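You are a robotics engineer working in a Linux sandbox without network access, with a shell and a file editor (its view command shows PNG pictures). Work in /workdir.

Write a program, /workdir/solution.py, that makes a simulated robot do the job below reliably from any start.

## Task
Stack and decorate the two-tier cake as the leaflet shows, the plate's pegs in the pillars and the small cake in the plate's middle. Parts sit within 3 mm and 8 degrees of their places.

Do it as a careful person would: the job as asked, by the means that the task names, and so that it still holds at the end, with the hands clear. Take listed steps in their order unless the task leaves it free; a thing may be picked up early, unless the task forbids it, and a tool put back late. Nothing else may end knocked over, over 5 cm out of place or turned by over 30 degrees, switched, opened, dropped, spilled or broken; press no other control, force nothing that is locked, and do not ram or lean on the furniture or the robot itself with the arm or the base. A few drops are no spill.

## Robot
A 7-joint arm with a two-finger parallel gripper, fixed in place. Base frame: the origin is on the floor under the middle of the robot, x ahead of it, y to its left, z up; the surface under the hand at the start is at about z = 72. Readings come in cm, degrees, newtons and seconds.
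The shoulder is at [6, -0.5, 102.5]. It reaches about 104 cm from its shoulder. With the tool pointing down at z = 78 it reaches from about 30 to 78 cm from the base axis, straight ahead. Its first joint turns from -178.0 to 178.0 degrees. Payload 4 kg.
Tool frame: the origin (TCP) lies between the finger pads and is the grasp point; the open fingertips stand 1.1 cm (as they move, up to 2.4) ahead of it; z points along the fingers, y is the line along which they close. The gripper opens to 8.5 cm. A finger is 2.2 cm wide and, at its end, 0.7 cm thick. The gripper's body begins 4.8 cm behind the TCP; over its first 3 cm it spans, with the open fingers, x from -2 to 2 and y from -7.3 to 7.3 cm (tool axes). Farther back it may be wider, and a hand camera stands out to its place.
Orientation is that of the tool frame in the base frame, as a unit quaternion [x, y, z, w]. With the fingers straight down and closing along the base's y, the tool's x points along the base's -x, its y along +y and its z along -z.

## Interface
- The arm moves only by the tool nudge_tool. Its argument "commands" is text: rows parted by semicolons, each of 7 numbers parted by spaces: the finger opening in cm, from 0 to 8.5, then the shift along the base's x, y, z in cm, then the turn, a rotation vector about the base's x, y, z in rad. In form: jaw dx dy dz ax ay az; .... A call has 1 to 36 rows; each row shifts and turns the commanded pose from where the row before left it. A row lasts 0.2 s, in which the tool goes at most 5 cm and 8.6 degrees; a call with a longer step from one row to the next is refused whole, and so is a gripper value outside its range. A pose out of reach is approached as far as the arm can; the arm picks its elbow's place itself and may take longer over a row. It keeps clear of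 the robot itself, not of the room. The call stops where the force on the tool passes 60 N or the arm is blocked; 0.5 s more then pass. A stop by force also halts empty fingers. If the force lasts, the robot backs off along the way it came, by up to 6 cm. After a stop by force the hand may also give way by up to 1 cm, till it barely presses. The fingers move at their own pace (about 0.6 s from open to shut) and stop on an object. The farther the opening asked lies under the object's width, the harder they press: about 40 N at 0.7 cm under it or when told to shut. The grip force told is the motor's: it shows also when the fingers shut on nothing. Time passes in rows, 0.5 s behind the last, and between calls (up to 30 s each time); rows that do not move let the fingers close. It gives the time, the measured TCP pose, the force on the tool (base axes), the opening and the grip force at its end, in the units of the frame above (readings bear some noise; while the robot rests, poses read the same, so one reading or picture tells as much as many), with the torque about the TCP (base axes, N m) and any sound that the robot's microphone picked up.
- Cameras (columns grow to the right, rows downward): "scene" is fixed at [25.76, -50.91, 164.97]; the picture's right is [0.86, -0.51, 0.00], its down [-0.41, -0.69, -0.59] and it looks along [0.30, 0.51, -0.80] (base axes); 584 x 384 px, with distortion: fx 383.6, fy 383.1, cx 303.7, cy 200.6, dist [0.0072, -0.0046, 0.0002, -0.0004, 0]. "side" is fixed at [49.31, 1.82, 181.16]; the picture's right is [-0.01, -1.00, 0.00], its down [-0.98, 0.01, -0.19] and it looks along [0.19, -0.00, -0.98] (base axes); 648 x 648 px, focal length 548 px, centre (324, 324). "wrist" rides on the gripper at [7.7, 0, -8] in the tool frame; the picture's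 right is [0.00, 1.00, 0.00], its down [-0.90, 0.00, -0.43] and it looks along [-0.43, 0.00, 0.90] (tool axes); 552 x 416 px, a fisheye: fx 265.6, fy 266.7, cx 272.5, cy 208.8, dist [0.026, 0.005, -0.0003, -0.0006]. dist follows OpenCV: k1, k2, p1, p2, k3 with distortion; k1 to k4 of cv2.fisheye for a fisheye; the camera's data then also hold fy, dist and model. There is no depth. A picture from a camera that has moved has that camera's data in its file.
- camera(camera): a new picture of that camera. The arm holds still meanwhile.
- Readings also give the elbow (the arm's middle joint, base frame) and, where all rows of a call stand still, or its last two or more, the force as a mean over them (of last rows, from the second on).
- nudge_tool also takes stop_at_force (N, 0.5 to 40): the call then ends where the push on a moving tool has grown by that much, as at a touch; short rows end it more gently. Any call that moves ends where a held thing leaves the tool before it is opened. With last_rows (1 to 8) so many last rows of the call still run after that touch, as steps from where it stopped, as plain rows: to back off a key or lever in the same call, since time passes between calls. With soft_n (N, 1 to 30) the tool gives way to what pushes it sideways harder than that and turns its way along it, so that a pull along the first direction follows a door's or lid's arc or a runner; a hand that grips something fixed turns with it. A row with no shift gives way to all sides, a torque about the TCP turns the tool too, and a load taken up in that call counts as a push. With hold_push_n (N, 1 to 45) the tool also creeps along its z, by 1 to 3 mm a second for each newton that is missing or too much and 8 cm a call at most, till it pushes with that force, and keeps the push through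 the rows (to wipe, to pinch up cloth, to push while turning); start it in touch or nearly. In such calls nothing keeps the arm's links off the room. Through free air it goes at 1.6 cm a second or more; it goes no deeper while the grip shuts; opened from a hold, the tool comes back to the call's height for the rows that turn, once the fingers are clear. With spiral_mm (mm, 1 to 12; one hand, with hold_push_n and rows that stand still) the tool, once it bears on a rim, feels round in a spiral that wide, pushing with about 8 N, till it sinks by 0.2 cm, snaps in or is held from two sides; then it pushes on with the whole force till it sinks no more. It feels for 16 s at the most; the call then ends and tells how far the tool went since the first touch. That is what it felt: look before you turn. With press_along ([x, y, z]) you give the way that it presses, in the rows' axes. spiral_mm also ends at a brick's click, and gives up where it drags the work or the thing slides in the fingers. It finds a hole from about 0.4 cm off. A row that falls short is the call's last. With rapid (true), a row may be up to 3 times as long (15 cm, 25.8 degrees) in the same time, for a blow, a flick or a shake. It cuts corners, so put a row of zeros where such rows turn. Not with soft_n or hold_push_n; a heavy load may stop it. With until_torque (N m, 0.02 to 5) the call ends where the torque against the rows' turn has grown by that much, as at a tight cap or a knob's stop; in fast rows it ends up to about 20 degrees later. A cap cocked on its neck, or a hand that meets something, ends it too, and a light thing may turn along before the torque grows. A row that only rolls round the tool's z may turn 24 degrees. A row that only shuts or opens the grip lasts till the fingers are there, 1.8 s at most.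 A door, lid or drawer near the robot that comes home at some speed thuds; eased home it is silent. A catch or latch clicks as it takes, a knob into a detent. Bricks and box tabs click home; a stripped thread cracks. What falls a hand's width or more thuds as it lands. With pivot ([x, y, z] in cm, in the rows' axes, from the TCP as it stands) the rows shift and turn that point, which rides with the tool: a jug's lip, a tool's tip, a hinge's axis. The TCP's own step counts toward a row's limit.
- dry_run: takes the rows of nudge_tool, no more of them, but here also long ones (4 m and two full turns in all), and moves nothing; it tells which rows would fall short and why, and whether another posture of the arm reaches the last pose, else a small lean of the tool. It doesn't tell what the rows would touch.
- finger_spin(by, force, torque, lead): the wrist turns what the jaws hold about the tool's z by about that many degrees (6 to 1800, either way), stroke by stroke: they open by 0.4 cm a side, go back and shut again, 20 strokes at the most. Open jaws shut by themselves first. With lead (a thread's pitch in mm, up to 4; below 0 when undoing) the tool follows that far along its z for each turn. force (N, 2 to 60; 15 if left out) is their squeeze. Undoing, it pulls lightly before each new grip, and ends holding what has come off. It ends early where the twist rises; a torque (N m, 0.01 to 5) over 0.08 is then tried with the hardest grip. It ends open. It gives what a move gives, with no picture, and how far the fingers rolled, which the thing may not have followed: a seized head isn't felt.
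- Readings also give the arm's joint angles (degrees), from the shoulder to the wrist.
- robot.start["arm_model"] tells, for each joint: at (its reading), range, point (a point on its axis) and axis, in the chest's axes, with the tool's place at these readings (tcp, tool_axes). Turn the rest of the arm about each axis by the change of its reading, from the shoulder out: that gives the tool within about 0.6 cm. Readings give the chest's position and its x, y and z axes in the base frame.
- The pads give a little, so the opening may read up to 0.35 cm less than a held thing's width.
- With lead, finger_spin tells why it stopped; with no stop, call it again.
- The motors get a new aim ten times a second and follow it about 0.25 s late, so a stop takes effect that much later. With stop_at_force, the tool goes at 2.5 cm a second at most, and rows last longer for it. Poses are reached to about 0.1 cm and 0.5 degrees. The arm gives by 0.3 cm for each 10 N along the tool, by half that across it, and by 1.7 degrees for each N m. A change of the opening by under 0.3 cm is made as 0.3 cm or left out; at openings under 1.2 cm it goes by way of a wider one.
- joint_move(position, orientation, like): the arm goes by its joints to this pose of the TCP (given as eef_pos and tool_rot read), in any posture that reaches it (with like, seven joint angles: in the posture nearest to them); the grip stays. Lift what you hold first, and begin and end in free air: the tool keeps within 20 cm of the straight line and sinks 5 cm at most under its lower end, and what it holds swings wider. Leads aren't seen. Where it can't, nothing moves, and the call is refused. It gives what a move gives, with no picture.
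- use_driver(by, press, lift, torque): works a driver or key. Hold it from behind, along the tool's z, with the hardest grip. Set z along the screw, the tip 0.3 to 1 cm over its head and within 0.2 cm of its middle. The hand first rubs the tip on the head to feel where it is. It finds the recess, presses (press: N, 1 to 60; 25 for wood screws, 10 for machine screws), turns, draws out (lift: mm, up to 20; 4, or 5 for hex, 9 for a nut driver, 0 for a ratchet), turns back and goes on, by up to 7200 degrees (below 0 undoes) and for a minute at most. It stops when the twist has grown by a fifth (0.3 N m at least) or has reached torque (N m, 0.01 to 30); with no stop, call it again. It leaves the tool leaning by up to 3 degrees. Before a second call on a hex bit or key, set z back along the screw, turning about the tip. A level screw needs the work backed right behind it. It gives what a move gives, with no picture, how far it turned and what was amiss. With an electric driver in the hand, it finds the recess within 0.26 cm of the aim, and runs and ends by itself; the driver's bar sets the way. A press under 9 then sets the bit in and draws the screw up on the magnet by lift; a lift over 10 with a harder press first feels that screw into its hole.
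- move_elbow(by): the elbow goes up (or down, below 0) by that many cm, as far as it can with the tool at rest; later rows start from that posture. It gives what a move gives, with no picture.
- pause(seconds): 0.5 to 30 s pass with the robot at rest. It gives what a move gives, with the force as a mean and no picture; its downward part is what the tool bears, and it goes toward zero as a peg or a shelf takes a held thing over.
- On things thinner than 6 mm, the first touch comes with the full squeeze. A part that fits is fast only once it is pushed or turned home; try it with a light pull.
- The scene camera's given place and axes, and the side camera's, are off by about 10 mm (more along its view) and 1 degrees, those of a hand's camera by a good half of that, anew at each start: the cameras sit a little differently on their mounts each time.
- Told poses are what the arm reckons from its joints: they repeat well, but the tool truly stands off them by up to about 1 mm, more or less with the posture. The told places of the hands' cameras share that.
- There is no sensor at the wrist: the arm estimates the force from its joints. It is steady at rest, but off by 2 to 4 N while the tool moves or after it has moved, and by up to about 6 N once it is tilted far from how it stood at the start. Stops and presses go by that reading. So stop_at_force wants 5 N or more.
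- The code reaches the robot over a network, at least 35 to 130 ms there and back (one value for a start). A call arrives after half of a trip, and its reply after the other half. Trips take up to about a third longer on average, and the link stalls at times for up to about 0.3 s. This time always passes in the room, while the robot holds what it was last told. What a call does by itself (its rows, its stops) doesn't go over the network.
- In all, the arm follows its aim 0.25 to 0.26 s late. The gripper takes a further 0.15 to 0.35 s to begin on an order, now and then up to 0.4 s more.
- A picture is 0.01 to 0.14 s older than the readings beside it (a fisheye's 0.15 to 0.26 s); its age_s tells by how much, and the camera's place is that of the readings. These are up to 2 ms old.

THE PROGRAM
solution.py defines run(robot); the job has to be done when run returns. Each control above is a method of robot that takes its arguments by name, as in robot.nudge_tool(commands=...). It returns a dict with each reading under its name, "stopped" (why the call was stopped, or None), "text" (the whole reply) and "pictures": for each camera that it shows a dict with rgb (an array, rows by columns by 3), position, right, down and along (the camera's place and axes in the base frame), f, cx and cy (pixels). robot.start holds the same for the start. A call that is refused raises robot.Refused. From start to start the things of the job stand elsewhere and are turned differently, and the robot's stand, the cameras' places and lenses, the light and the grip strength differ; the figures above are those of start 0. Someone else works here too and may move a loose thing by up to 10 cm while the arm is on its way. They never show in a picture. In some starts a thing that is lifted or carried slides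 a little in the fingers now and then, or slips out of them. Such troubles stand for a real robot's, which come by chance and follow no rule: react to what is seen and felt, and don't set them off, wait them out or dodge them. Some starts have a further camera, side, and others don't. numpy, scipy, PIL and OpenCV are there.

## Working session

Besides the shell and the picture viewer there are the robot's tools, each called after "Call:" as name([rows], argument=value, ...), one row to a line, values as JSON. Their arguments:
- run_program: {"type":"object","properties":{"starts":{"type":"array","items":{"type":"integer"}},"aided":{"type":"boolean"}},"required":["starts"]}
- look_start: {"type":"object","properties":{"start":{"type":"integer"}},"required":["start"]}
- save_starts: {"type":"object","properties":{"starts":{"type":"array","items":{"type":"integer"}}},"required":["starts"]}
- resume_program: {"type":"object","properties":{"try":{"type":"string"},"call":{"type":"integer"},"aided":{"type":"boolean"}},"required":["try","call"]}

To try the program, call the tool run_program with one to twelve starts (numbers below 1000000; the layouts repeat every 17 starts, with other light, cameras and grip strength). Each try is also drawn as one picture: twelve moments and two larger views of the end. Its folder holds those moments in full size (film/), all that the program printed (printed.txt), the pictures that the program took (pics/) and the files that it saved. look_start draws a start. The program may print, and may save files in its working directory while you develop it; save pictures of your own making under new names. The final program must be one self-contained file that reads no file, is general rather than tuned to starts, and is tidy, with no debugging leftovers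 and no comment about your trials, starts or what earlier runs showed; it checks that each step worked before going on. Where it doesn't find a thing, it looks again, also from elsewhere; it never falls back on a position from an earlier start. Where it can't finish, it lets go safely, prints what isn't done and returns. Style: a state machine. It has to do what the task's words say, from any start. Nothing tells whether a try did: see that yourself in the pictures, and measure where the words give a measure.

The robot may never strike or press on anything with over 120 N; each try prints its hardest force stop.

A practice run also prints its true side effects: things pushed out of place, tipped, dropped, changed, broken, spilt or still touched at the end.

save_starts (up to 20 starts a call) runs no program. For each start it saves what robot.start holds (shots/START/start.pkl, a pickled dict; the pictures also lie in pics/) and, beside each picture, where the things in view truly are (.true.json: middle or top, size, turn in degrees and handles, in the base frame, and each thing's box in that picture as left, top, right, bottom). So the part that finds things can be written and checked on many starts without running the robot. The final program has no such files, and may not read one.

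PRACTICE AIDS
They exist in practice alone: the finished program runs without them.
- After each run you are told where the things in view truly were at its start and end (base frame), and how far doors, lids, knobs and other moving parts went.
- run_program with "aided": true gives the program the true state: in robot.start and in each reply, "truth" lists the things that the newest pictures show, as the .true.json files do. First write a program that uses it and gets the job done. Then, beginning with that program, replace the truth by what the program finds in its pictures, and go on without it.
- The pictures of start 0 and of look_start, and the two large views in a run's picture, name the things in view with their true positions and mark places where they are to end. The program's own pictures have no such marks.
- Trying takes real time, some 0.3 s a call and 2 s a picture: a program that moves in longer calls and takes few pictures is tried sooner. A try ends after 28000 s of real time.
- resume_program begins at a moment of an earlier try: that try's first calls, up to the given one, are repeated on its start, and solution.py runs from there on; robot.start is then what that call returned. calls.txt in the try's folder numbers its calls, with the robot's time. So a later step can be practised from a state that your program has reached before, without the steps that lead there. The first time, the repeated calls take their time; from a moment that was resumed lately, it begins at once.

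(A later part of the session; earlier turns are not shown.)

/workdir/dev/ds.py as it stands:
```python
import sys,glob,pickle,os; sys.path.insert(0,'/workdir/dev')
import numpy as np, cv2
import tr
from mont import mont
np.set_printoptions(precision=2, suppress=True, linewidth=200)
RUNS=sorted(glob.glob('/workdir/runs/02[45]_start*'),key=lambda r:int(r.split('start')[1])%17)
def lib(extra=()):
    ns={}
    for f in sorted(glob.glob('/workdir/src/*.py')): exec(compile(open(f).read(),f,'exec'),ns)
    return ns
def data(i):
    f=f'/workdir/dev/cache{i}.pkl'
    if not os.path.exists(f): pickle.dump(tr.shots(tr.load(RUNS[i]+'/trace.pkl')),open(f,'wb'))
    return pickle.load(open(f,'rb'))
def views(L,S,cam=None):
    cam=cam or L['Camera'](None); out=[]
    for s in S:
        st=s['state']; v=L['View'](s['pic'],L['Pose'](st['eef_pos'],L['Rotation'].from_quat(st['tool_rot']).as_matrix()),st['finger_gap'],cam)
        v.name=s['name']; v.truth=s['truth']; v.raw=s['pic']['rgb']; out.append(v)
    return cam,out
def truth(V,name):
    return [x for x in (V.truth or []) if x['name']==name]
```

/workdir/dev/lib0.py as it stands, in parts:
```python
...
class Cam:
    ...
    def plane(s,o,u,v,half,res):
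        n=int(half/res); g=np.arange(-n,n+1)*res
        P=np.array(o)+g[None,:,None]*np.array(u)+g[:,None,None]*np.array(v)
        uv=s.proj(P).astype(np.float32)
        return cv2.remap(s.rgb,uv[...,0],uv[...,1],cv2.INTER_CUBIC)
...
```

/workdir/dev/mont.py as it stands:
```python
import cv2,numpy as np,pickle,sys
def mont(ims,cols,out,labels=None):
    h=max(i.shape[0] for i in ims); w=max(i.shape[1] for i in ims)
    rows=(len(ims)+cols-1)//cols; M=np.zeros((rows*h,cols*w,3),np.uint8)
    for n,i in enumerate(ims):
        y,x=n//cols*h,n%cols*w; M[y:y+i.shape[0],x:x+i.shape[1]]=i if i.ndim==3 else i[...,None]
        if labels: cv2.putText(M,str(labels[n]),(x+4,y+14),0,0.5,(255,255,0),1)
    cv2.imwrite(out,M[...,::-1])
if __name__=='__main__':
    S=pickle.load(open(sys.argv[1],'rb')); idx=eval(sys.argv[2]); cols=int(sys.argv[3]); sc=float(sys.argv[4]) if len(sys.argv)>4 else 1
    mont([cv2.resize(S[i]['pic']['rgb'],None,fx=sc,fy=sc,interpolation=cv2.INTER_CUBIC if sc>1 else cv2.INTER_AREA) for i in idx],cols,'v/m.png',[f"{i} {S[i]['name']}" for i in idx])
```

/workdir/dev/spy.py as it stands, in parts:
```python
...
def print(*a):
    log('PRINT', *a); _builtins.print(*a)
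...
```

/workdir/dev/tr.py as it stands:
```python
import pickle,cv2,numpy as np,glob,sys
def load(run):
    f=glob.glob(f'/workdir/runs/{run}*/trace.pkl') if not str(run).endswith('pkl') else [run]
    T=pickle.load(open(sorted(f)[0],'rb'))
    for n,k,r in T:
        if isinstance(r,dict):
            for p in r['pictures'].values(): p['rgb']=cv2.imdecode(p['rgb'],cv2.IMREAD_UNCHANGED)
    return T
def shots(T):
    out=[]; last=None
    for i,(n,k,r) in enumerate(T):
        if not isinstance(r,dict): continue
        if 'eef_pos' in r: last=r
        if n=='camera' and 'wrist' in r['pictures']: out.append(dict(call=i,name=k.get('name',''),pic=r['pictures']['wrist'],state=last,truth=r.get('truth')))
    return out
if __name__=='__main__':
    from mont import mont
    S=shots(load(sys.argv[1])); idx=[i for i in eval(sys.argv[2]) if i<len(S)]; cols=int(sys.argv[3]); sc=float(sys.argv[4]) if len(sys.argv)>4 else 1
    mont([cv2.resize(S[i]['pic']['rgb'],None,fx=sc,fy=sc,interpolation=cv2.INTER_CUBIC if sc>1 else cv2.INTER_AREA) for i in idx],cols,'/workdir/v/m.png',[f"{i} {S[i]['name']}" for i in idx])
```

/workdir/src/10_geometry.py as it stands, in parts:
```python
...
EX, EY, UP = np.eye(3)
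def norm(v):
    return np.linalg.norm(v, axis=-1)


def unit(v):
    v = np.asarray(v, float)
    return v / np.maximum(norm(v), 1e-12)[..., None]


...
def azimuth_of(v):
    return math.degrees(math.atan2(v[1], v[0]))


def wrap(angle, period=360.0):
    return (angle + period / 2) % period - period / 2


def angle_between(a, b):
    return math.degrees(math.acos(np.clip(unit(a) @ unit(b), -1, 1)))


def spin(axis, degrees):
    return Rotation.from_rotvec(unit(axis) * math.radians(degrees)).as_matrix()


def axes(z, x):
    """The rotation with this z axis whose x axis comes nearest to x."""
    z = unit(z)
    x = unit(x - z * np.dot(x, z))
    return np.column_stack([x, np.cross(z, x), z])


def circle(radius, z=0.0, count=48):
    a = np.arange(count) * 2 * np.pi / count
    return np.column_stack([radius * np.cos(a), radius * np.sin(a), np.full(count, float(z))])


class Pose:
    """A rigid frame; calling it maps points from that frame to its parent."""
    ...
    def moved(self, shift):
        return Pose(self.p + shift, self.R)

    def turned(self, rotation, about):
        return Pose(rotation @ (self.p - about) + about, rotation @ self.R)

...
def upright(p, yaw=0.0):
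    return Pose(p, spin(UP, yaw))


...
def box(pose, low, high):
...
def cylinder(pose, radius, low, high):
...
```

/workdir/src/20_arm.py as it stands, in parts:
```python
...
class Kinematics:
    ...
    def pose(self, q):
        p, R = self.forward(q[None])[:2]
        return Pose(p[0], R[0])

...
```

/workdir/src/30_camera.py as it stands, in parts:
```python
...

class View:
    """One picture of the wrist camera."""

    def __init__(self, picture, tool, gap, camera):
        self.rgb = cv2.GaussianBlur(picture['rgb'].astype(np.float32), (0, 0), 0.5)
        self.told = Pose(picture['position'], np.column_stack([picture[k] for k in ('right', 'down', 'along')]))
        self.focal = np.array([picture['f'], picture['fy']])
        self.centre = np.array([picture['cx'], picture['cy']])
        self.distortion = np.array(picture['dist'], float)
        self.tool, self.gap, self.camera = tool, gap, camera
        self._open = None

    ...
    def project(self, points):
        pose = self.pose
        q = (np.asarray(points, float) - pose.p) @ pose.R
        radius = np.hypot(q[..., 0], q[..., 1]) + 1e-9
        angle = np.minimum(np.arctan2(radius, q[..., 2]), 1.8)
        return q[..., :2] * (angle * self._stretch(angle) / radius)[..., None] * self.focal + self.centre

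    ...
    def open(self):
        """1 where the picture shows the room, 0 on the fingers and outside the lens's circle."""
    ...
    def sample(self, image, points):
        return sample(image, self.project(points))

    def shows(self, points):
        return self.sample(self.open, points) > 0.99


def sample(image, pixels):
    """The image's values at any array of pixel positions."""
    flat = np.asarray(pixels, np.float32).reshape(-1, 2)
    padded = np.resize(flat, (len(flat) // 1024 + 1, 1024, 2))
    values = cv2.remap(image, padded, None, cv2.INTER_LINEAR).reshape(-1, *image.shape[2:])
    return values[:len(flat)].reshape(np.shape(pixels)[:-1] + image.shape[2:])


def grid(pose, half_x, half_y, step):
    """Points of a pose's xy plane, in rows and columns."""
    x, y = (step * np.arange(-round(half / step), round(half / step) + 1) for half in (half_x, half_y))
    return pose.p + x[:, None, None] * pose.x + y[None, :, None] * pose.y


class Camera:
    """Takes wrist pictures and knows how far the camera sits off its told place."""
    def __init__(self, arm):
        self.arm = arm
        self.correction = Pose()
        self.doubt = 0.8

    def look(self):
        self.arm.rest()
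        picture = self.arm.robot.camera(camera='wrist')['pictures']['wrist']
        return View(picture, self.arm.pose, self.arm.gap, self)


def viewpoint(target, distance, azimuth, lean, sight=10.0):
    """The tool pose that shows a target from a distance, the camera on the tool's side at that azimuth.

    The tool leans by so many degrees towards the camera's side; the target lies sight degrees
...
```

View /workdir/v/m.png

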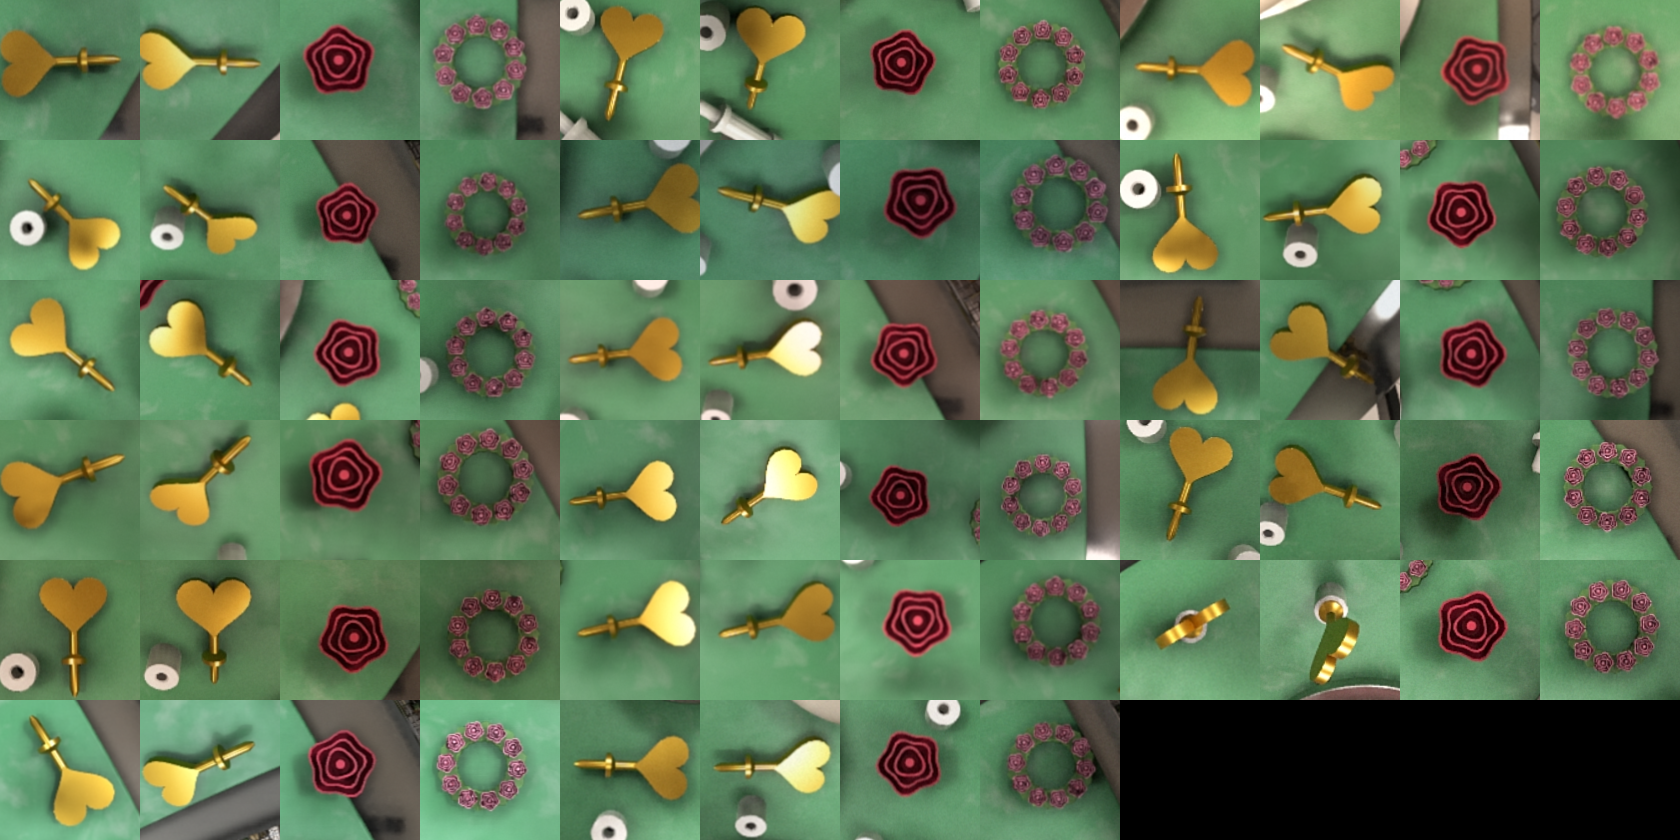

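```bash
cd /workdir && python3 - <<'E'
s=open('src/30_camera.py').read()
s=s.replace('''        self.rgb = cv2.GaussianBlur(picture['rgb'].astype(np.float32), (0, 0), 0.5)
''','''        self.rgb = camera.balanced(cv2.GaussianBlur(picture['rgb'].astype(np.float32), (0, 0), 0.5))
''')
s=s.replace('''        self.doubt = 0.8

''','''        self.doubt = 0.8
        self.gain = np.ones(3, np.float32)

    def balanced(self, rgb):
        """The picture scaled so that the green board has its standard colour."""
        board = rgb[(rgb[..., 1] > 1.15 * rgb[..., 0]) & (rgb[..., 1] > 1.1 * rgb[..., 2]) & (rgb[..., 1] > 70)]
        if len(board) > 8000:
            self.gain = BOARD_COLOUR / np.median(board, axis=0)
        return rgb * self.gain

''')
s=s.replace('''class View:''','''BOARD_COLOUR = np.array([92, 140, 98], np.float32)


class View:''')
open('src/30_camera.py','w').write(s)
E
cat > dev/t_cal.py <<'E'
import sys; sys.path.insert(0,'/workdir/dev')
from ds import *
L=lib(); globals().update({k:v for k,v in L.items() if not k.startswith('__')})
def dark_dots(view, middle, half, step=0.04):
    points = grid(Pose(middle), half, half, step)
    shade = view.sample(view.rgb[..., 1], points)
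    size = int(2.2 / step) | 1
    ground = cv2.morphologyEx(cv2.blur(shade,(5,5)), cv2.MORPH_CLOSE, np.ones((size, size), np.uint8))
    dark = ((shade < 0.72 * ground) & (ground > 130)).astype(np.uint8)
    dots = []
    for contour in cv2.findContours(dark, cv2.RETR_EXTERNAL, cv2.CHAIN_APPROX_NONE)[0]:
        m = cv2.moments(contour)
        radius = step * math.sqrt(m['m00'] / math.pi)
        if 0.25 < radius < 1.0 and step * cv2.minEnclosingCircle(contour)[1] < 1.3 * radius:
            dots.append((points[0, 0] + step * np.array([m['m01'], m['m10'], 0]) / m['m00'], radius))
    return dots
if __name__=='__main__':
  CAL={}
  for i in range(17):
    cam,V=views(L,data(i)); C=[v for v in V if v.name=='calib']
    t=truth(C[0],'large iced cake')[0]; c=np.array([*t['centre'][:2],80.7])
    H=np.array([[0,0,0],[1,1,0],[-1,1,0],[-1,-1,0],[1,-1,0]],float)
    obs=[]; rad=[]
    for v in C:
        D=dark_dots(v,c,7.5)
        for k,h in enumerate(upright(c,t['yaw'])(H*3.47)):
            d=[x for x in D if norm(x[0]-h)<1.8]
            if len(d)==1: obs.append((v,k,v.project(d[0][0]))); rad.append((k,d[0][1]))
    def res(x,ff):
        cam.correction=Pose(x[:3],Rotation.from_rotvec(x[3:6]).as_matrix()); P=upright(c+x[6:9],t['yaw']+x[9])(H*(3.47+x[10]))
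        for v in C: v.focal=np.array([265.6,266.7])*(1+x[11]*ff)
        return np.concatenate([v.project(P[k])-u for v,k,u in obs]+[[x[11]*1e-3]])
    for ff in (1,0):
        r=least_squares(res,np.zeros(12),args=(ff,)); x=r.x
        if ff: f='f %.4f rms %.2f z %.2f'%(x[11],r.fun.std(),x[8])
    cov=np.linalg.pinv(r.jac[:,:11].T@r.jac[:,:11])*r.fun.var()
    rad=np.array(rad)
    print(i,len(obs),'rms %.2f'%r.fun.std(),x[:3],np.degrees(x[3:6]),'cake',x[6:10],'%.3f'%(3.47+x[10]),'r %.2f %.2f'%(rad[rad[:,0]==0,1].mean(),rad[rad[:,0]>0,1].mean()),f)
    CAL[i]=x
  print(np.sqrt(np.diag(cov)).round(3))
  pickle.dump(CAL,open('/workdir/dev/cal.pkl','wb'))
E
python3 dev/t_cal.py
```

```text
0 30 rms 0.24 [0.59 0.17 0.8 ] [-0.42  0.3  -0.56] cake [-0.01  0.01  0.03  0.61] 3.403 r 0.44 0.65 f -0.0146 rms 0.23 z 0.03
1 30 rms 0.16 [ 0.31  0.32 -0.21] [-0.34  0.15  1.34] cake [-0.03  0.1   0.   -0.27] 3.415 r 0.41 0.61 f -0.0059 rms 0.16 z 0.00
2 25 rms 0.30 [-0.36 -0.12  0.33] [ 0.1  -0.05  0.19] cake [-0.02  0.    0.17 -0.01] 3.370 r 0.39 0.58 f 0.0160 rms 0.29 z 0.18
3 30 rms 0.35 [ 0.05 -0.24 -1.56] [-0.36  0.56  0.7 ] cake [ 0.1  -0.05 -0.06 -0.97] 3.458 r 0.37 0.55 f -0.0150 rms 0.35 z -0.07
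4 30 rms 0.18 [-0.49  0.03  1.34] [-0.28 -0.17  0.08] cake [ 0.02 -0.06  0.04 -0.18] 3.412 r 0.46 0.67 f 0.0002 rms 0.18 z 0.04
5 30 rms 0.18 [ 0.39 -0.13  0.42] [ 0.09  0.72 -0.46] cake [-0.1  -0.03  0.04 -0.17] 3.391 r 0.41 0.61 f 0.0045 rms 0.18 z 0.04
6 30 rms 0.18 [0.04 0.03 0.17] [ 0.84  0.36 -0.68] cake [-0.02 -0.04  0.12  0.93] 3.384 r 0.40 0.60 f 0.0018 rms 0.18 z 0.12
7 30 rms 0.15 [ 0.36 -0.07 -0.39] [ 0.3  -0.16 -0.41] cake [0.02 0.03 0.02 0.65] 3.413 r 0.39 0.59 f -0.0094 rms 0.15 z 0.02
8 30 rms 0.17 [-0.02 -0.4   0.18] [-0.34 -0.35  0.66] cake [-0.   -0.04  0.04  0.14] 3.405 r 0.42 0.62 f -0.0109 rms 0.16 z 0.03
9 30 rms 0.24 [0.15 0.35 1.32] [-0.53  0.35  0.19] cake [ 0.01  0.01  0.04 -0.41] 3.420 r 0.45 0.66 f -0.0081 rms 0.24 z 0.04
10 30 rms 0.13 [ 0.48 -0.01 -2.19] [-0.29  0.43 -0.27] cake [-0.07  0.    0.03  0.12] 3.412 r 0.36 0.53 f -0.0050 rms 0.12 z 0.03
11 30 rms 0.19 [ 0.15  0.07 -0.02] [-0.44 -0.63  0.8 ] cake [ 0.03  0.1   0.05 -0.85] 3.405 r 0.40 0.59 f -0.0127 rms 0.18 z 0.04
12 30 rms 0.18 [-0.34 -0.41  0.6 ] [ 0.37  0.61 -0.61] cake [0.03 0.04 0.04 0.26] 3.396 r 0.44 0.64 f 0.0002 rms 0.18 z 0.04
13 30 rms 0.14 [-0.34  0.16  0.34] [-0.84 -0.06 -0.01] cake [ 0.02 -0.03  0.05  0.28] 3.385 r 0.42 0.62 f 0.0073 rms 0.13 z 0.06
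14 30 rms 0.24 [-0.21  0.    1.04] [-0.26  0.91 -0.33] cake [-0.03 -0.02  0.04  1.38] 3.382 r 0.42 0.64 f 0.0096 rms 0.24 z 0.04
15 30 rms 0.21 [0.64 0.11 0.2 ] [-0.37 -0.02 -0.81] cake [ 0.01 -0.03  0.04  0.92] 3.406 r 0.40 0.61 f -0.0108 rms 0.20 z 0.04
16 30 rms 0.24 [-0.18  0.29 -0.16] [-0.23 -0.17  1.39] cake [ 0.02  0.05  0.06 -1.29] 3.388 r 0.40 0.60 f 0.0065 rms 0.24 z 0.07
[0.04 0.06 0.08 0.   0.   0.01 0.   0.   0.01 0.27 0.02]
```

```bash
cd /workdir && cat > dev/t_cal2.py <<'E'
import sys; sys.path.insert(0,'/workdir/dev')
from t_cal import *
CAL={}
for mode in (1,):
 for i in range(17):
    cam,V=views(L,data(i)); C=[v for v in V if v.name in('calib','survey','over')]
    t=truth(C[-1],'large iced cake')[0]; c=np.array([*t['centre'][:2],80.72])
    H=np.array([[0,0,0],[1,1,0],[-1,1,0],[-1,-1,0],[1,-1,0]],float)*3.4
    x0=pickle.load(open('/workdir/dev/cal.pkl','rb'))[i]; cam.correction=Pose(x0[:3],Rotation.from_rotvec(x0[3:6]).as_matrix())
    obs=[]
    for n,v in enumerate(C):
        D=dark_dots(v,c,7.5)
        for k,h in enumerate(upright(c,t['yaw'])(H)):
            d=[x for x in D if norm(x[0]-h)<0.8]
            if len(d)==1: obs.append((n,k,v.project(d[0][0])))
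    def res(x,ff):
        cam.correction=Pose(x[:3],Rotation.from_rotvec(x[3:6]).as_matrix()); P=upright(c+x[6:9],t['yaw']+x[9])(H)
        for v in C: v.focal=np.array([265.6,266.7])*(1+x[10]*ff)
        o=x[11:].reshape(-1,3)
        return np.concatenate([(C[n].project(P[k]+o[n])-u)/0.15 for n,k,u in obs]+[[x[10]/0.05,x[8]/0.1],x[11:]/0.04])
    for ff in (1,0):
        r=least_squares(res,np.zeros(11+3*len(C)),args=(ff,)); x=r.x
        if ff: f='f %.4f cost %.0f'%(x[10],r.cost)
    cov=np.linalg.pinv(r.jac.T@r.jac)
    print(i,len(obs),'cost %.0f'%r.cost,x[:3],np.degrees(x[3:6]),'cake',x[6:10],'off %.3f'%x[11:].std(),f)
    CAL[i]=x
 s=np.sqrt(np.diag(cov)); print(s[:3],np.degrees(s[3:6]),s[6:10])
pickle.dump(CAL,open('/workdir/dev/cal2.pkl','wb'))
E
python3 dev/t_cal2.py
```

```text
0 50 cost 21 [0.54 0.22 0.83] [-0.25  0.33 -0.13] cake [0.   0.01 0.01 0.19] off 0.015 f -0.0008 cost 21
1 50 cost 19 [ 0.39  0.3  -0.15] [-0.31  0.11  0.59] cake [-0.03  0.1  -0.01  0.44] off 0.015 f 0.0001 cost 19
2 43 cost 21 [-0.38 -0.11  0.24] [ 0.02 -0.02  0.19] cake [-0.03  0.01  0.11 -0.  ] off 0.028 f 0.0017 cost 21
3 50 cost 26 [ 0.13 -0.28 -1.29] [-0.24  0.61 -0.31] cake [ 0.11 -0.04 -0.06  0.02] off 0.030 f -0.0019 cost 25
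4 50 cost 18 [-0.5   0.01  1.4 ] [-0.28 -0.19  0.32] cake [ 0.02 -0.06  0.02 -0.43] off 0.015 f 0.0001 cost 18
5 50 cost 18 [ 0.41 -0.09  0.4 ] [ 0.2   0.63 -0.23] cake [-0.1  -0.02  0.02 -0.41] off 0.015 f 0.0014 cost 17
6 50 cost 15 [0.02 0.04 0.12] [ 0.79  0.29 -0.21] cake [-0.02 -0.04  0.06  0.46] off 0.017 f 0.0001 cost 15
7 50 cost 12 [ 0.37 -0.05 -0.32] [ 0.44 -0.26 -0.07] cake [0.02 0.03 0.02 0.3 ] off 0.013 f 0.0002 cost 12
8 50 cost 25 [-0.01 -0.37  0.21] [-0.21 -0.33  0.48] cake [ 0.   -0.03  0.02  0.31] off 0.015 f -0.0004 cost 25
9 50 cost 24 [0.22 0.33 1.4 ] [-0.5   0.25 -0.25] cake [ 0.01  0.02  0.03 -0.02] off 0.016 f 0.0002 cost 24
10 50 cost 11 [ 0.49 -0.01 -2.13] [-0.26  0.31  0.13] cake [-0.07  0.01  0.01 -0.31] off 0.014 f -0.0005 cost 11
11 50 cost 30 [0.22 0.1  0.01] [-0.31 -0.66  0.12] cake [ 0.03  0.1   0.03 -0.19] off 0.015 f 0.0002 cost 30
12 50 cost 27 [-0.34 -0.4   0.59] [0.4  0.48 0.03] cake [ 0.03  0.05  0.02 -0.4 ] off 0.017 f 0.0005 cost 27
13 50 cost 10 [-0.35  0.18  0.29] [-0.85 -0.05  0.11] cake [ 0.02 -0.03  0.01  0.18] off 0.013 f -0.0003 cost 10
14 50 cost 31 [-0.23  0.01  0.97] [-0.33  0.65  0.7 ] cake [-0.03 -0.01  0.    0.33] off 0.021 f 0.0002 cost 31
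15 50 cost 24 [0.59 0.12 0.22] [-0.32 -0.14  0.11] cake [ 0.   -0.02  0.03  0.01] off 0.016 f -0.0002 cost 24
16 50 cost 20 [-0.07  0.29 -0.22] [-0.3  -0.08 -0.06] cake [0.02 0.05 0.04 0.14] off 0.019 f -0.0000 cost 20
[0.02 0.03 0.05] [0.06 0.05 0.06] [0.02 0.02 0.04 0.07]
```

```bash
cd /workdir && cat >> dev/ds.py <<'E'
def calviews(L,i):
    cam,V=views(L,data(i)); x=pickle.load(open('/workdir/dev/cal2.pkl','rb'))[i]
    cam.correction=L['Pose'](x[:3],L['Rotation'].from_rotvec(x[3:6]).as_matrix()); cam.doubt=0.25
    return cam,V
def nearest_truth(v,name):
    t=truth(v,name); a=v.tool(np.array([7.7,0,-8])); d=v.tool.R@np.array([-np.sin(.244),0,np.cos(.244)])
    return min(t,key=lambda x:np.linalg.norm(np.cross(x['centre']-a,d))) if t else None
def gridded(im,step,every=1.0):
    im=np.ascontiguousarray(np.clip(im,0,255).astype(np.uint8)); h,w=im.shape[:2]
    for k in np.arange(-20,21):
        for ax,n in((0,h),(1,w)):
            p=int(round((n-1)/2+k*every/step))
            if 0<=p<n:
                if ax==0: im[p,::4]=(255,0,0) if k==0 else (0,0,255)
                else: im[::4,p]=(255,0,0) if k==0 else (0,0,255)
    return im
E
python3 - <<'E'
import sys; sys.path.insert(0,'dev')
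from ds import *
L=lib(); globals().update({k:v for k,v in L.items() if not k.startswith('__')})
ims=[]
for i,name,n in ((12,'heart topper',0),(0,'cake pillar',1),(14,'separator plate',0),(14,'sugar wreath',0),(14,'sugar rose',0),(1,'small iced cake',0)):
    cam,V=calviews(L,i); v=[v for v in V if v.name==name][n*2]; t=nearest_truth(v,name); print(t)
    c=np.array(t['centre'])+[0,0,{'separator plate':.7,'sugar rose':2,'small iced cake':2.6,'sugar wreath':.2}.get(name,0)]
    h=7.5 if 'plate' in name else 6 if 'small' in name else 4.5
    ims.append(gridded(v.sample(v.rgb,grid(upright(c,t['yaw']),h,h,h/280))*.85,h/280))
mont(ims,3,'v/m.png')
E
```

```text
{'name': 'heart topper', 'centre': [65.0, -23.2, 73.7], 'size': [4.2, 1.6, 7.3], 'yaw': 121.0, 'tilt': 96, 'foot_top_z': [72.5, 74.8]}
{'name': 'cake pillar', 'centre': [52.1, -4.7, 74.1], 'size': [2.3, 2.3, 8.0], 'yaw': 131.0, 'tilt': 91, 'foot_top_z': [72.6, 75.7]}
{'name': 'separator plate', 'centre': [42.9, 18.3, 73.7], 'size': [13.6, 13.6, 1.5], 'yaw': 124.0, 'tilt': 0, 'foot_top_z': [73.0, 74.5]}
{'name': 'sugar wreath', 'centre': [59.2, -31.4, 73.6], 'size': [5.6, 5.6, 1.2], 'yaw': -45.0, 'tilt': 0, 'foot_top_z': [73.0, 74.2]}
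{'name': 'sugar rose', 'centre': [52.0, -33.4, 75.3], 'size': [3.6, 3.6, 4.7], 'yaw': 98.0, 'tilt': 0, 'foot_top_z': [73.0, 77.7]}
{'name': 'small iced cake', 'centre': [39.9, -37.9, 75.6], 'size': [10.6, 10.6, 5.3], 'yaw': 95.0, 'tilt': 0, 'foot_top_z': [73.0, 78.3]}
```

View /workdir/v/m.png

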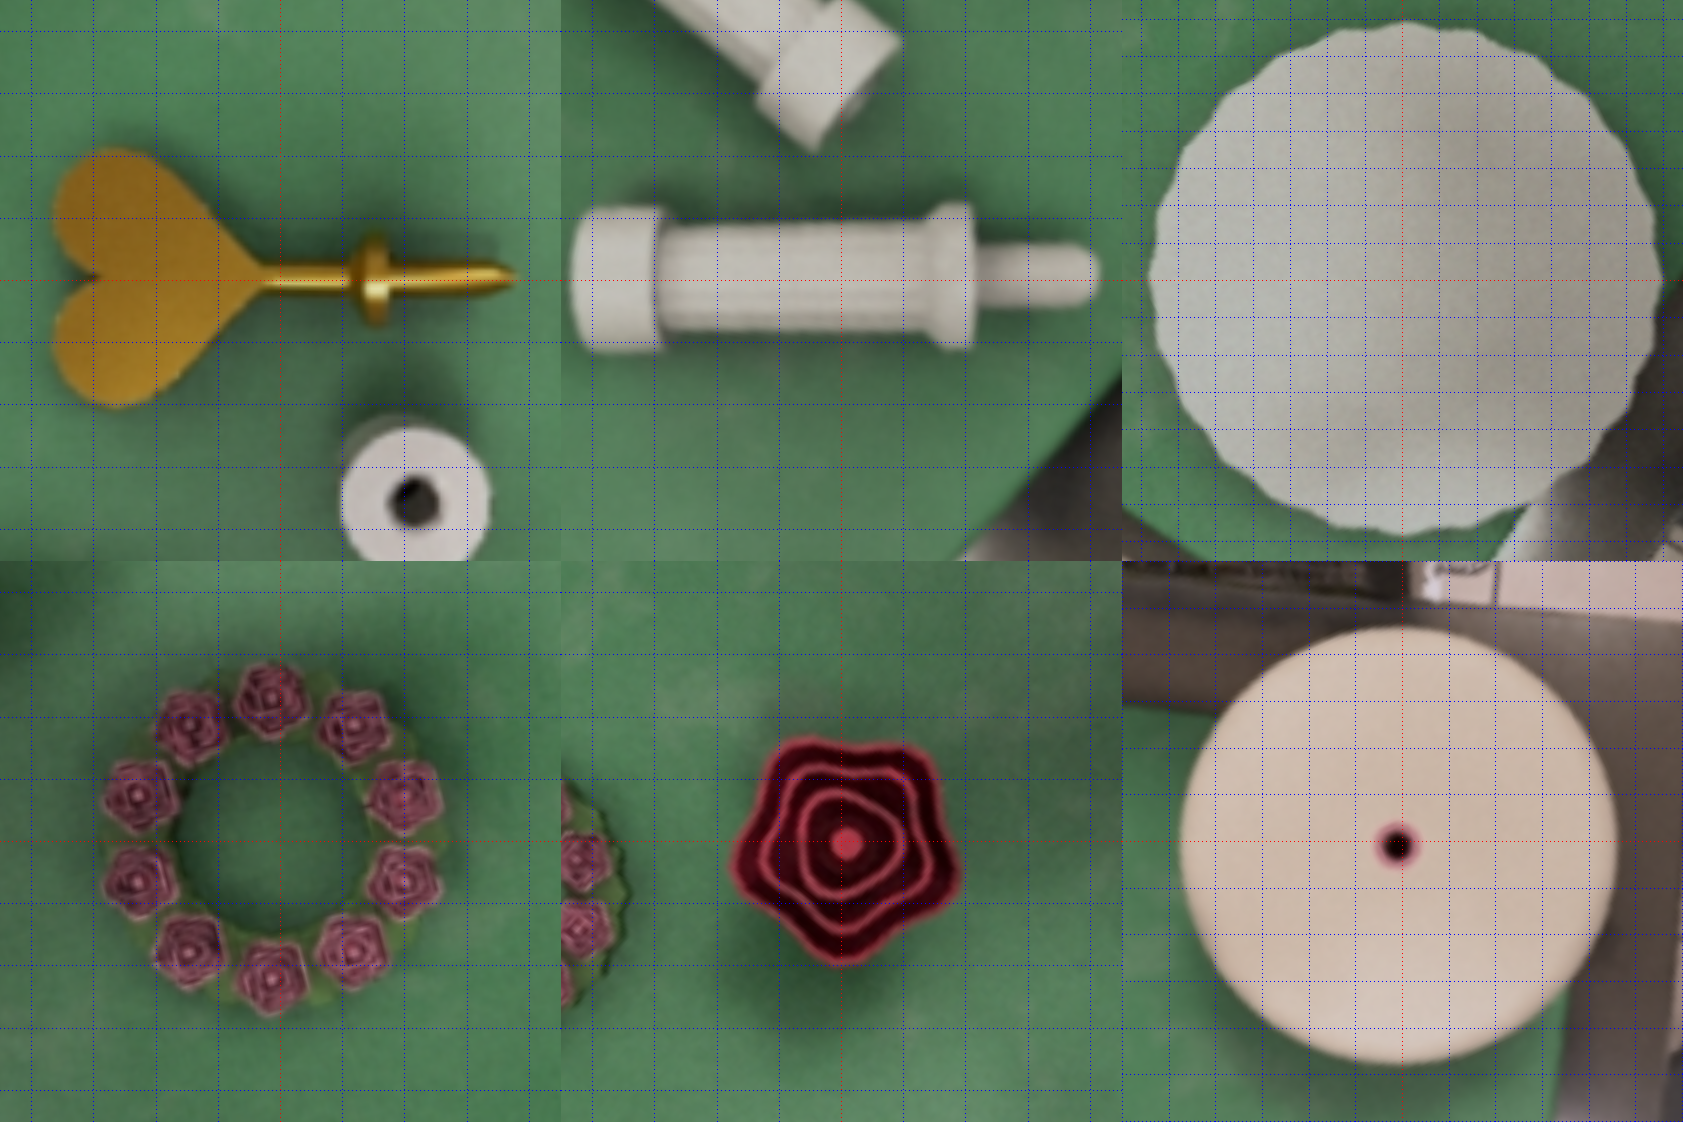

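```bash
cd /workdir && python3 - <<'E'
import sys; sys.path.insert(0,'dev')
from ds import *
L=lib(); globals().update({k:v for k,v in L.items() if not k.startswith('__')})
ims=[]; lab=[]
def old(f):
    S=pickle.load(open(f,'rb')); cam=Camera(None); out=[]
    for s in S:
        if s['pic'].get('model')!='fisheye': continue
        v=View(s['pic'],Pose(s['p'],s['R']),s['gap'],cam); v.name=s['name']; v.truth=s['truth']; out.append(v)
    return out
def side(v,name,h=4.5):
    t=truth(v,name)
    if not t: return
    c=np.array(t[0]['centre']); d=unit(c-v.pose.p); print(v.name,t[0],round(math.degrees(math.asin(-d[2]))),norm(c-v.pose.p))
    R=axes(-d,-UP)
    ims.append(gridded(v.sample(v.rgb,grid(Pose(c,R),h,h,h/200))*1.1,h/200)); lab.append(v.name)
V=old('runs/005_start14/shots.pkl'); print([v.name for v in V])
for v in V:
    if 'rose' in v.name: side(v,'sugar rose',3.5)
    if 'heart' in v.name: side(v,'heart topper')
side(old('runs/014_start5/shots.pkl')[-1],'sugar rose',3.5)
cam,V=calviews(L,7); side(V[-1],'sugar rose')
for v in V: print(v.name,[(t['centre'],t['tilt']) for t in truth(v,'sugar rose')]) if 'rose' in v.name or 'heart' in v.name or 'wreath' in v.name else 0
cam,V=calviews(L,14); side([v for v in V if v.name=='heart topper'][0],'heart topper')
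mont(ims,4,'v/m.png',lab)
E
```

```text
['plate', 'plate', 'small', 'small', 'rose']
rose {'name': 'sugar rose', 'centre': [52.0, -33.4, 75.3], 'size': [3.6, 3.6, 4.7], 'yaw': 98.0, 'tilt': 0, 'foot_top_z': [73.0, 77.7]} 21 10.698476527057485
round {'name': 'sugar rose', 'centre': [69.9, -38.1, 74.2], 'size': [3.6, 3.6, 4.7], 'yaw': 33.0, 'tilt': 61, 'foot_top_z': [70.9, 77.6]} 75 20.647387243910543
cake pillar {'name': 'sugar rose', 'centre': [57.8, -31.6, 74.3], 'size': [3.6, 3.6, 4.7], 'yaw': 98.0, 'tilt': 60, 'foot_top_z': [71.0, 77.6]} 13 63.317747264539
sugar rose [([55.7, -34.4, 75.3], 0)]
sugar rose [([55.7, -34.4, 75.3], 0)]
sugar wreath [([57.8, -31.6, 74.3], 60)]
sugar wreath [([57.8, -31.6, 74.3], 60)]
heart topper [([57.8, -31.6, 74.3], 60)]
heart topper [([57.8, -31.6, 74.3], 60)]
heart topper {'name': 'heart topper', 'centre': [64.0, -22.1, 76.9], 'size': [4.2, 1.6, 7.3], 'yaw': -90.0, 'tilt': 0, 'foot_top_z': [73.2, 80.5]} 88 16.11743534933342
```

View /workdir/v/m.png

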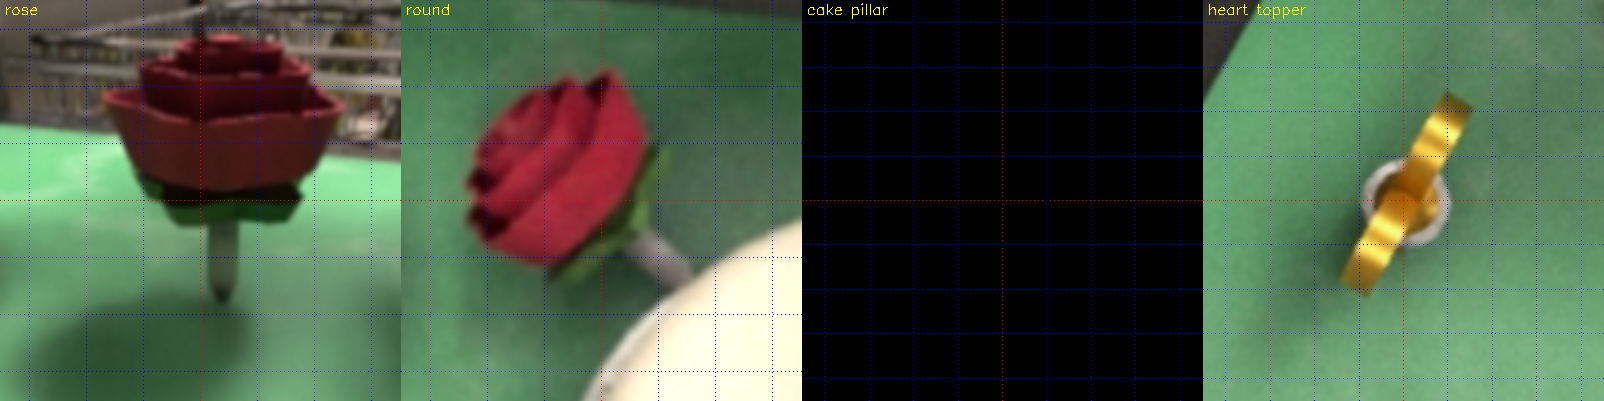

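```bash
cd /workdir && cat > src/40_parts.py <<'E'

# ---------------------------------------------------------------------- the parts

TABLE_TOP = 72.0
BOARD_TOP = 73.0
BOARD_HALF = np.array([17.0, 36.0])
HOLDERS = np.array([(-0.6, -14.5, 0), (10.6, -14.4, 0), (10.8, 13.7, 0),
                    (9.15, 19.85, 0), (10.9, 25.6, 0), (9.1, 31.9, 0)])
HOLDER_RADIUS, HOLDER_HEIGHT = 1.2, 2.2
LARGE_HEIGHT = 7.72
HOLES = np.array([(0, 0, 0), (1, 1, 0), (-1, 1, 0), (-1, -1, 0), (1, -1, 0)]) * 3.4
SPIGOT = 2.0

# Weights of red, green and blue that make a colour stand out from the board and the table.
WHITE = np.array([0.5, -0.68, 0.5], np.float32)
RED = np.array([1, -1, 0], np.float32)
GOLD = np.array([0.6, 0, -0.6], np.float32)


def lathe(*profile, count=24):
    """The corners of a round convex piece with these (radius, z) steps."""
    return np.vstack([circle(radius, z, count) for radius, z in profile])


def slab(outline, thickness):
    """The corners of a flat piece with this outline in the xz plane."""
    return np.array([(x, y, z) for x, z in outline for y in (-thickness / 2, thickness / 2)])


class Kind:
    """What is known beforehand about a sort of part."""

    def __init__(self, name, tint, pieces, drums):
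        self.name, self.tint, self.pieces, self.drums = name, tint, pieces, drums
        self.height = max(high for _, _, high in drums)

    def middle(self, pose):
        return pose([0, 0, self.height / 2])

    def solids(self, pose):
        return [cylinder(pose, *drum) for drum in self.drums]

    def balls(self, pose):
        """Balls that roughly fill the part."""
        balls = []
        for radius, low, high in self.drums:
            size = min(radius, (high - low) / 2)
            for z in np.linspace(low + size, high - size, math.ceil((high - low) / size / 2 + 0.2)):
                ring = circle(radius - size, z, 1 if radius - size < 0.2 else 16)
                balls += [(*point, size) for point in pose(ring)]
        return np.array(balls)


class Heart(Kind):
    def solids(self, pose):
        return super().solids(pose)[:-1] + [box(pose, (-2.1, -0.27, 4.6), (2.1, 0.27, 7.3))]


def heart_half(side):
    lobe = circle(1.05, count=24)[:, :2] + (1.05, 6.25)
    return slab(np.vstack([lobe, [(0, 3.85)]]) * (side, 1), 0.5)


LARGE = Kind('large cake', WHITE, [lathe((10.5, 0), (10.5, 0.6), count=72), lathe((8.5, 0.6), (8.5, 7.2), (8.0, 7.72), count=72)],
             [(10.5, 0, 0.7), (9.0, 0, 2.2), (8.55, 0, LARGE_HEIGHT)])
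SMALL = Kind('small cake', WHITE, [lathe((5.3, 0), (5.3, 0.2), count=48), lathe((4.78, 0), (4.78, 4.9), (4.4, 5.3), count=48)],
             [(5.3, 0, 0.9), (4.8, 0, 5.3)])
PLATE = Kind('separator plate', WHITE, [lathe((6.72, 1.0), (6.72, 1.5), count=72)], [(6.8, 1.0, 1.5)])
PILLAR = Kind('pillar', WHITE,
              [lathe((0.3, 0), (0.5, 0.35), (0.5, 2)), lathe((1.15, 2), (1.15, 2.5), (0.88, 2.8)),
               lathe((0.88, 2), (0.88, 8)), lathe((1.15, 6.8), (1.15, 8))],
              [(0.5, 0, 2), (1.15, 2, 2.6), (0.9, 2, 8), (1.15, 6.8, 8)])
ROSE = Kind('rose', RED, [lathe((1.25, 2.3), (1.8, 3.7), (1.35, 4.2), (0.8, 4.6))],
            [(0.3, 0, 2), (1.85, 2, 4.1), (1.3, 4, 4.7)])
WREATH = Kind('wreath', RED, [lathe((2.75, 0.5), (2.8, 1.0), count=40)], [(2.8, 0, 1.2)])
HEART = Heart('heart', GOLD,
              [lathe((0.08, 0), (0.24, 0.5), (0.24, 4.2), count=12), lathe((0.8, 2), (0.8, 2.35)),
               heart_half(1), heart_half(-1)],
              [(0.25, 0, 4.8), (0.8, 2, 2.35), (2.1, 5.2, 7.3)])
E
cat > src/50_sight.py <<'E'

# ---------------------------------------------------------------------- measuring in pictures

def outline(view, pieces, pose, spacing=3.0):
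    """Points (part frame) along a part's silhouette in a view, and the outward normals there."""
    hulls, points, normals, owners = [], [], [], []
    for number, piece in enumerate(pieces):
        pixels = view.project(pose(piece))
        order = cv2.convexHull(pixels.astype(np.float32), returnPoints=False)[:, 0]
        corners, hull = piece[order], pixels[order]
        sides = np.roll(hull, -1, 0) - hull
        outward = unit(sides[:, ::-1] * [1, -1])
        ends = np.cumsum(norm(sides))
        along = np.arange(spacing / 2, ends[-1], spacing)
        side = np.searchsorted(ends, along)
        share = ((ends[side] - along) / norm(sides)[side])[:, None]
        points.append(corners[side] * share + np.roll(corners, -1, 0)[side] * (1 - share))
        normals.append(outward[side])
        owners.append(np.full(len(side), number))
        hulls.append((outward, (outward * hull).sum(1)))
    points, normals, owners = np.vstack(points), np.vstack(normals), np.concatenate(owners)
    beside = view.project(pose(points)) + 2 * normals
    free = view.shows(pose(points))
    for number, (outward, limits) in enumerate(hulls):
        free &= (owners == number) | ((beside @ outward.T - limits).max(1) > 0.5)
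    return points[free], normals[free]


def edges(image, pixels, normals, reach):
    """How far along each normal the image falls off most clearly, and by how much it falls there."""
    offsets = np.arange(-reach - 2, reach + 2.1, 0.5)
    across = normals[:, None, ::-1] * [1, -1]
    line = pixels[:, None] + offsets[:, None] * normals[:, None]
    profile = sum(sample(image, line + aside * across) for aside in (-1, 0, 1)) / 3
    fall, offsets = profile[:, :-6] - profile[:, 6:], offsets[3:-3]
    peaks = (fall[:, 1:-1] >= fall[:, :-2]) & (fall[:, 1:-1] >= fall[:, 2:])
    best = 1 + (peaks * fall[:, 1:-1] * np.exp(-0.5 * (offsets[1:-1] / reach) ** 2)).argmax(1)
    index = np.arange(len(pixels))
    before, at, after = (fall[index, best + step] for step in (-1, 0, 1))
    shift = np.clip(0.25 * (after - before) / np.maximum(2 * at - before - after, 1e-3), -0.25, 0.25)
    return offsets[best] + shift, at * peaks[index, best - 1]


def fit(kind, guess, views, leeway, frame=None, reaches=(9, 6, 4, 2.5, 2.5)):
    """Move a guessed pose till the part's silhouette lies on the edges in the views.

    leeway: how far it may plausibly shift along and turn about the frame's axes (cm, degrees).
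    Gives the pose and the share of the silhouette that edges confirm in each view.
    """
    frame = np.eye(3) if frame is None else frame
    middle = kind.middle(guess)

    def placed(change):
        shift, turn = frame @ (change * leeway)[:3], frame @ np.radians(change * leeway)[3:]
        return guess.turned(Rotation.from_rotvec(turn).as_matrix(), middle).moved(shift)

    def misses(change):
        pose = placed(change)
        return np.concatenate([((view.project(pose(points)) - marks) * normals).sum(1)
                               for view, points, normals, marks, _ in found])

    change, images = np.zeros(6), [view.rgb @ kind.tint for view in views]
    for reach in reaches:
        found = []
        for view, image in zip(views, images):
            points, normals = outline(view, kind.pieces, placed(change))
            pixels = view.project(placed(change)(points))
            offsets, falls = edges(image, pixels, normals, reach)
            found.append((view, points, normals, pixels + offsets[:, None] * normals, np.clip(falls / 15 - 0.4, 0, 1)))
        clarity = np.concatenate([entry[-1] for entry in found])
        for _ in range(3):
            miss = misses(change)
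            slopes = np.column_stack([(misses(change + 1e-3 * step) - miss) * 1e3 for step in np.eye(6)])
            weights = clarity / (1 + (miss / (0.3 * reach)) ** 2) / (0.5 * reach) ** 2
            change -= np.linalg.solve((slopes.T * weights) @ slopes + np.eye(6), (slopes.T * weights) @ miss + change)
    confirmed = np.split((np.abs(misses(change)) < 1.5) & (clarity > 0.4), np.cumsum([len(entry[1]) for entry in found]))
    return placed(change), np.array([hits.mean() if len(hits) > 8 else 0.0 for hits in confirmed[:-1]])


def dark_dots(view, middle, half, step=0.04):
    """The centres of the round dark marks on a pale level surface around a point."""
    points = grid(Pose(middle), half, half, step)
    shade = view.sample(view.rgb[..., 1], points)
    size = int(2.2 / step) | 1
    ground = cv2.morphologyEx(cv2.blur(shade, (5, 5)), cv2.MORPH_CLOSE, np.ones((size, size), np.uint8))
    dark = ((shade < 0.72 * ground) & (ground > 130)).astype(np.uint8)
    dots = []
    for contour in cv2.findContours(dark, cv2.RETR_LIST, cv2.CHAIN_APPROX_NONE)[0]:
        moments = cv2.moments(contour)
        radius = step * math.sqrt(moments['m00'] / math.pi)
        if 0.25 < radius < 0.9 and step * cv2.minEnclosingCircle(contour)[1] < 1.3 * radius:
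            dots.append(points[0, 0] + step * np.array([moments['m01'], moments['m10'], 0]) / moments['m00'])
    return np.reshape(dots, (-1, 3))
E
cat >> dev/ds.py <<'E'
KN={'cake pillar':'PILLAR','heart topper':'HEART','sugar rose':'ROSE','sugar wreath':'WREATH','small iced cake':'SMALL','separator plate':'PLATE','large iced cake':'LARGE'}
def truepose(L,t):
    R=L['spin']([0,0,1],t['yaw'])@L['spin']([1,0,0],t['tilt'])
    if t['name']=='heart topper' and t['tilt']>45: R=L['spin']([0,0,1],t['yaw'])@L['spin']([1,0,0],t['tilt'])
    return L['Pose'](np.array(t['centre'])-R[:,2]*t['size'][2]/2,R)
def overlay(L,v,kind,pose,size=200,zoom=2,col=(255,0,0),base=None):
    u=v.project(kind.middle(pose)); M=np.array([[zoom,0,size*zoom/2-zoom*u[0]],[0,zoom,size*zoom/2-zoom*u[1]]])
    im=cv2.warpAffine(np.clip(v.rgb,0,255).astype(np.uint8),M,(int(size*zoom),int(size*zoom)),flags=cv2.INTER_CUBIC)
    for p in v.project(pose(L['outline'](v,kind.pieces,pose)[0]))@M[:,:2].T+M[:,2]: cv2.circle(im,tuple(int(round(x*16)) for x in p),14,col,-1,cv2.LINE_AA,4)
    return im
E
cat > dev/t_fit.py <<'E'
import sys,time; sys.path.insert(0,'/workdir/dev')
from ds import *
L=lib(); globals().update({k:v for k,v in L.items() if not k.startswith('__')})
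name=sys.argv[1]; kind=L[KN[name]]; rng=np.random.default_rng(0); E=[]; ims=[]; lab=[]
for i in range(17):
    cam,V=calviews(L,i); W=[v for v in V if v.name==name]
    for a,b in zip(W[::2],W[1::2]):
        t=nearest_truth(a,name)
        if t is None: continue
        T=truepose(L,t); g=T.turned(spin(UP,rng.normal()*4),kind.middle(T)).moved(rng.normal(size=3)*[.25,.25,.05])
        t0=time.time(); p,q=fit(kind,g,[a,b],np.array([1,1,.5,4,4,10.]),reaches=(9,6,4,2.5,2.5)); dt=time.time()-t0
        e=kind.middle(p)-t['centre']; E.append([*e,e@T.z,wrap(azimuth_of(p.z)-azimuth_of(T.z)) if t['tilt']>45 else 0,angle_between(p.z,UP)-t['tilt'],*q])
        bad=norm(e)>.17 or min(q)<.6
        if bad: print(i,t['centre'],t['tilt'],np.array(E[-1]))
        if (bad and len(ims)<16) or len(E)==1: ims+=[overlay(L,v,kind,p,int(sys.argv[2]),300/int(sys.argv[2])) for v in (a,b)]; lab+=[i,i]
E=np.array(E); print(len(E),'median',np.median(E,0),'\nstd',E.std(0),dt)
mont(ims,6,'/workdir/v/m.png',lab)
E
python3 dev/t_fit.py 'cake pillar' 160
```

```text
2 [48.8, 14.3, 74.1] 91 [-0.03 -0.06  0.25 -0.06  0.31  0.    0.97  0.71]
2 [55.2, 14.4, 74.1] 91 [-0.03 -0.02  0.22 -0.02 -0.    0.33  0.96  0.94]
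2 [51.0, 18.2, 74.1] 91 [ 0.02 -0.04  0.23  0.   -1.84 -0.28  0.93  0.74]
2 [52.5, 29.5, 74.1] 91 [-0.01 -0.05  0.19  0.01  0.2   0.39  0.93  0.88]
3 [59.2, 17.5, 74.1] 91 [-0.06  0.17  0.1  -0.14 -7.89  2.61  0.37  0.3 ]
3 [54.7, 23.9, 74.1] 91 [ 0.18  0.1   0.05 -0.02 -0.11 -0.28  0.96  0.92]
3 [48.1, 26.2, 74.1] 91 [ 0.14  0.1   0.01 -0.16  0.08 -0.33  0.98  0.9 ]
4 [67.9, 21.6, 74.1] 91 [-0.02 -0.04  0.1   0.04 -0.29 -0.46  0.93  0.57]
5 [62.9, -17.4, 74.1] 91 [-0.28 -0.16  0.05 -0.32 -0.81 -1.17  0.37  0.11]
6 [55.4, -0.9, 74.1] 90 [-0.04 -0.09  0.19  0.08  0.63 -0.45  1.    0.87]
6 [55.0, 18.3, 74.1] 91 [-0.08 -0.1   0.14 -0.12  0.53  0.06  0.92  0.8 ]
7 [63.5, 26.3, 74.1] 90 [ 0.04  0.12  0.12 -0.12 -0.17  0.01  0.99  0.86]
8 [56.4, 9.7, 74.1] 90 [ 0.19  0.04  0.14 -0.19 -4.42  4.43  0.31  0.26]
8 [51.2, 15.8, 74.1] 91 [-0.09 -0.17  0.13 -0.17  3.69  4.47  0.34  0.32]
8 [56.2, 29.0, 74.1] 91 [ 0.08 -0.11  0.12 -0.04  0.66  0.44  0.97  0.94]
9 [68.5, 29.0, 77.2] 0 [-0.02  0.07  0.02  0.02  0.    0.6   1.    0.59]
10 [66.5, 19.1, 74.1] 91 [ 0.09  0.17  0.03 -0.19 11.14 -0.73  0.35  0.35]
12 [71.5, 17.5, 74.1] 91 [-0.02  0.03  0.09 -0.02  0.78 -0.34  1.    0.45]
15 [68.0, 28.1, 74.1] 90 [-0.07  0.23  0.37 -0.24 10.22  1.92  0.31  0.37]
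68 median [-0.01  0.01  0.09 -0.    0.   -0.04  0.97  0.87] 
std [0.07 0.08 0.06 0.08 2.23 0.92 0.18 0.2 ] 0.03091907501220703
```

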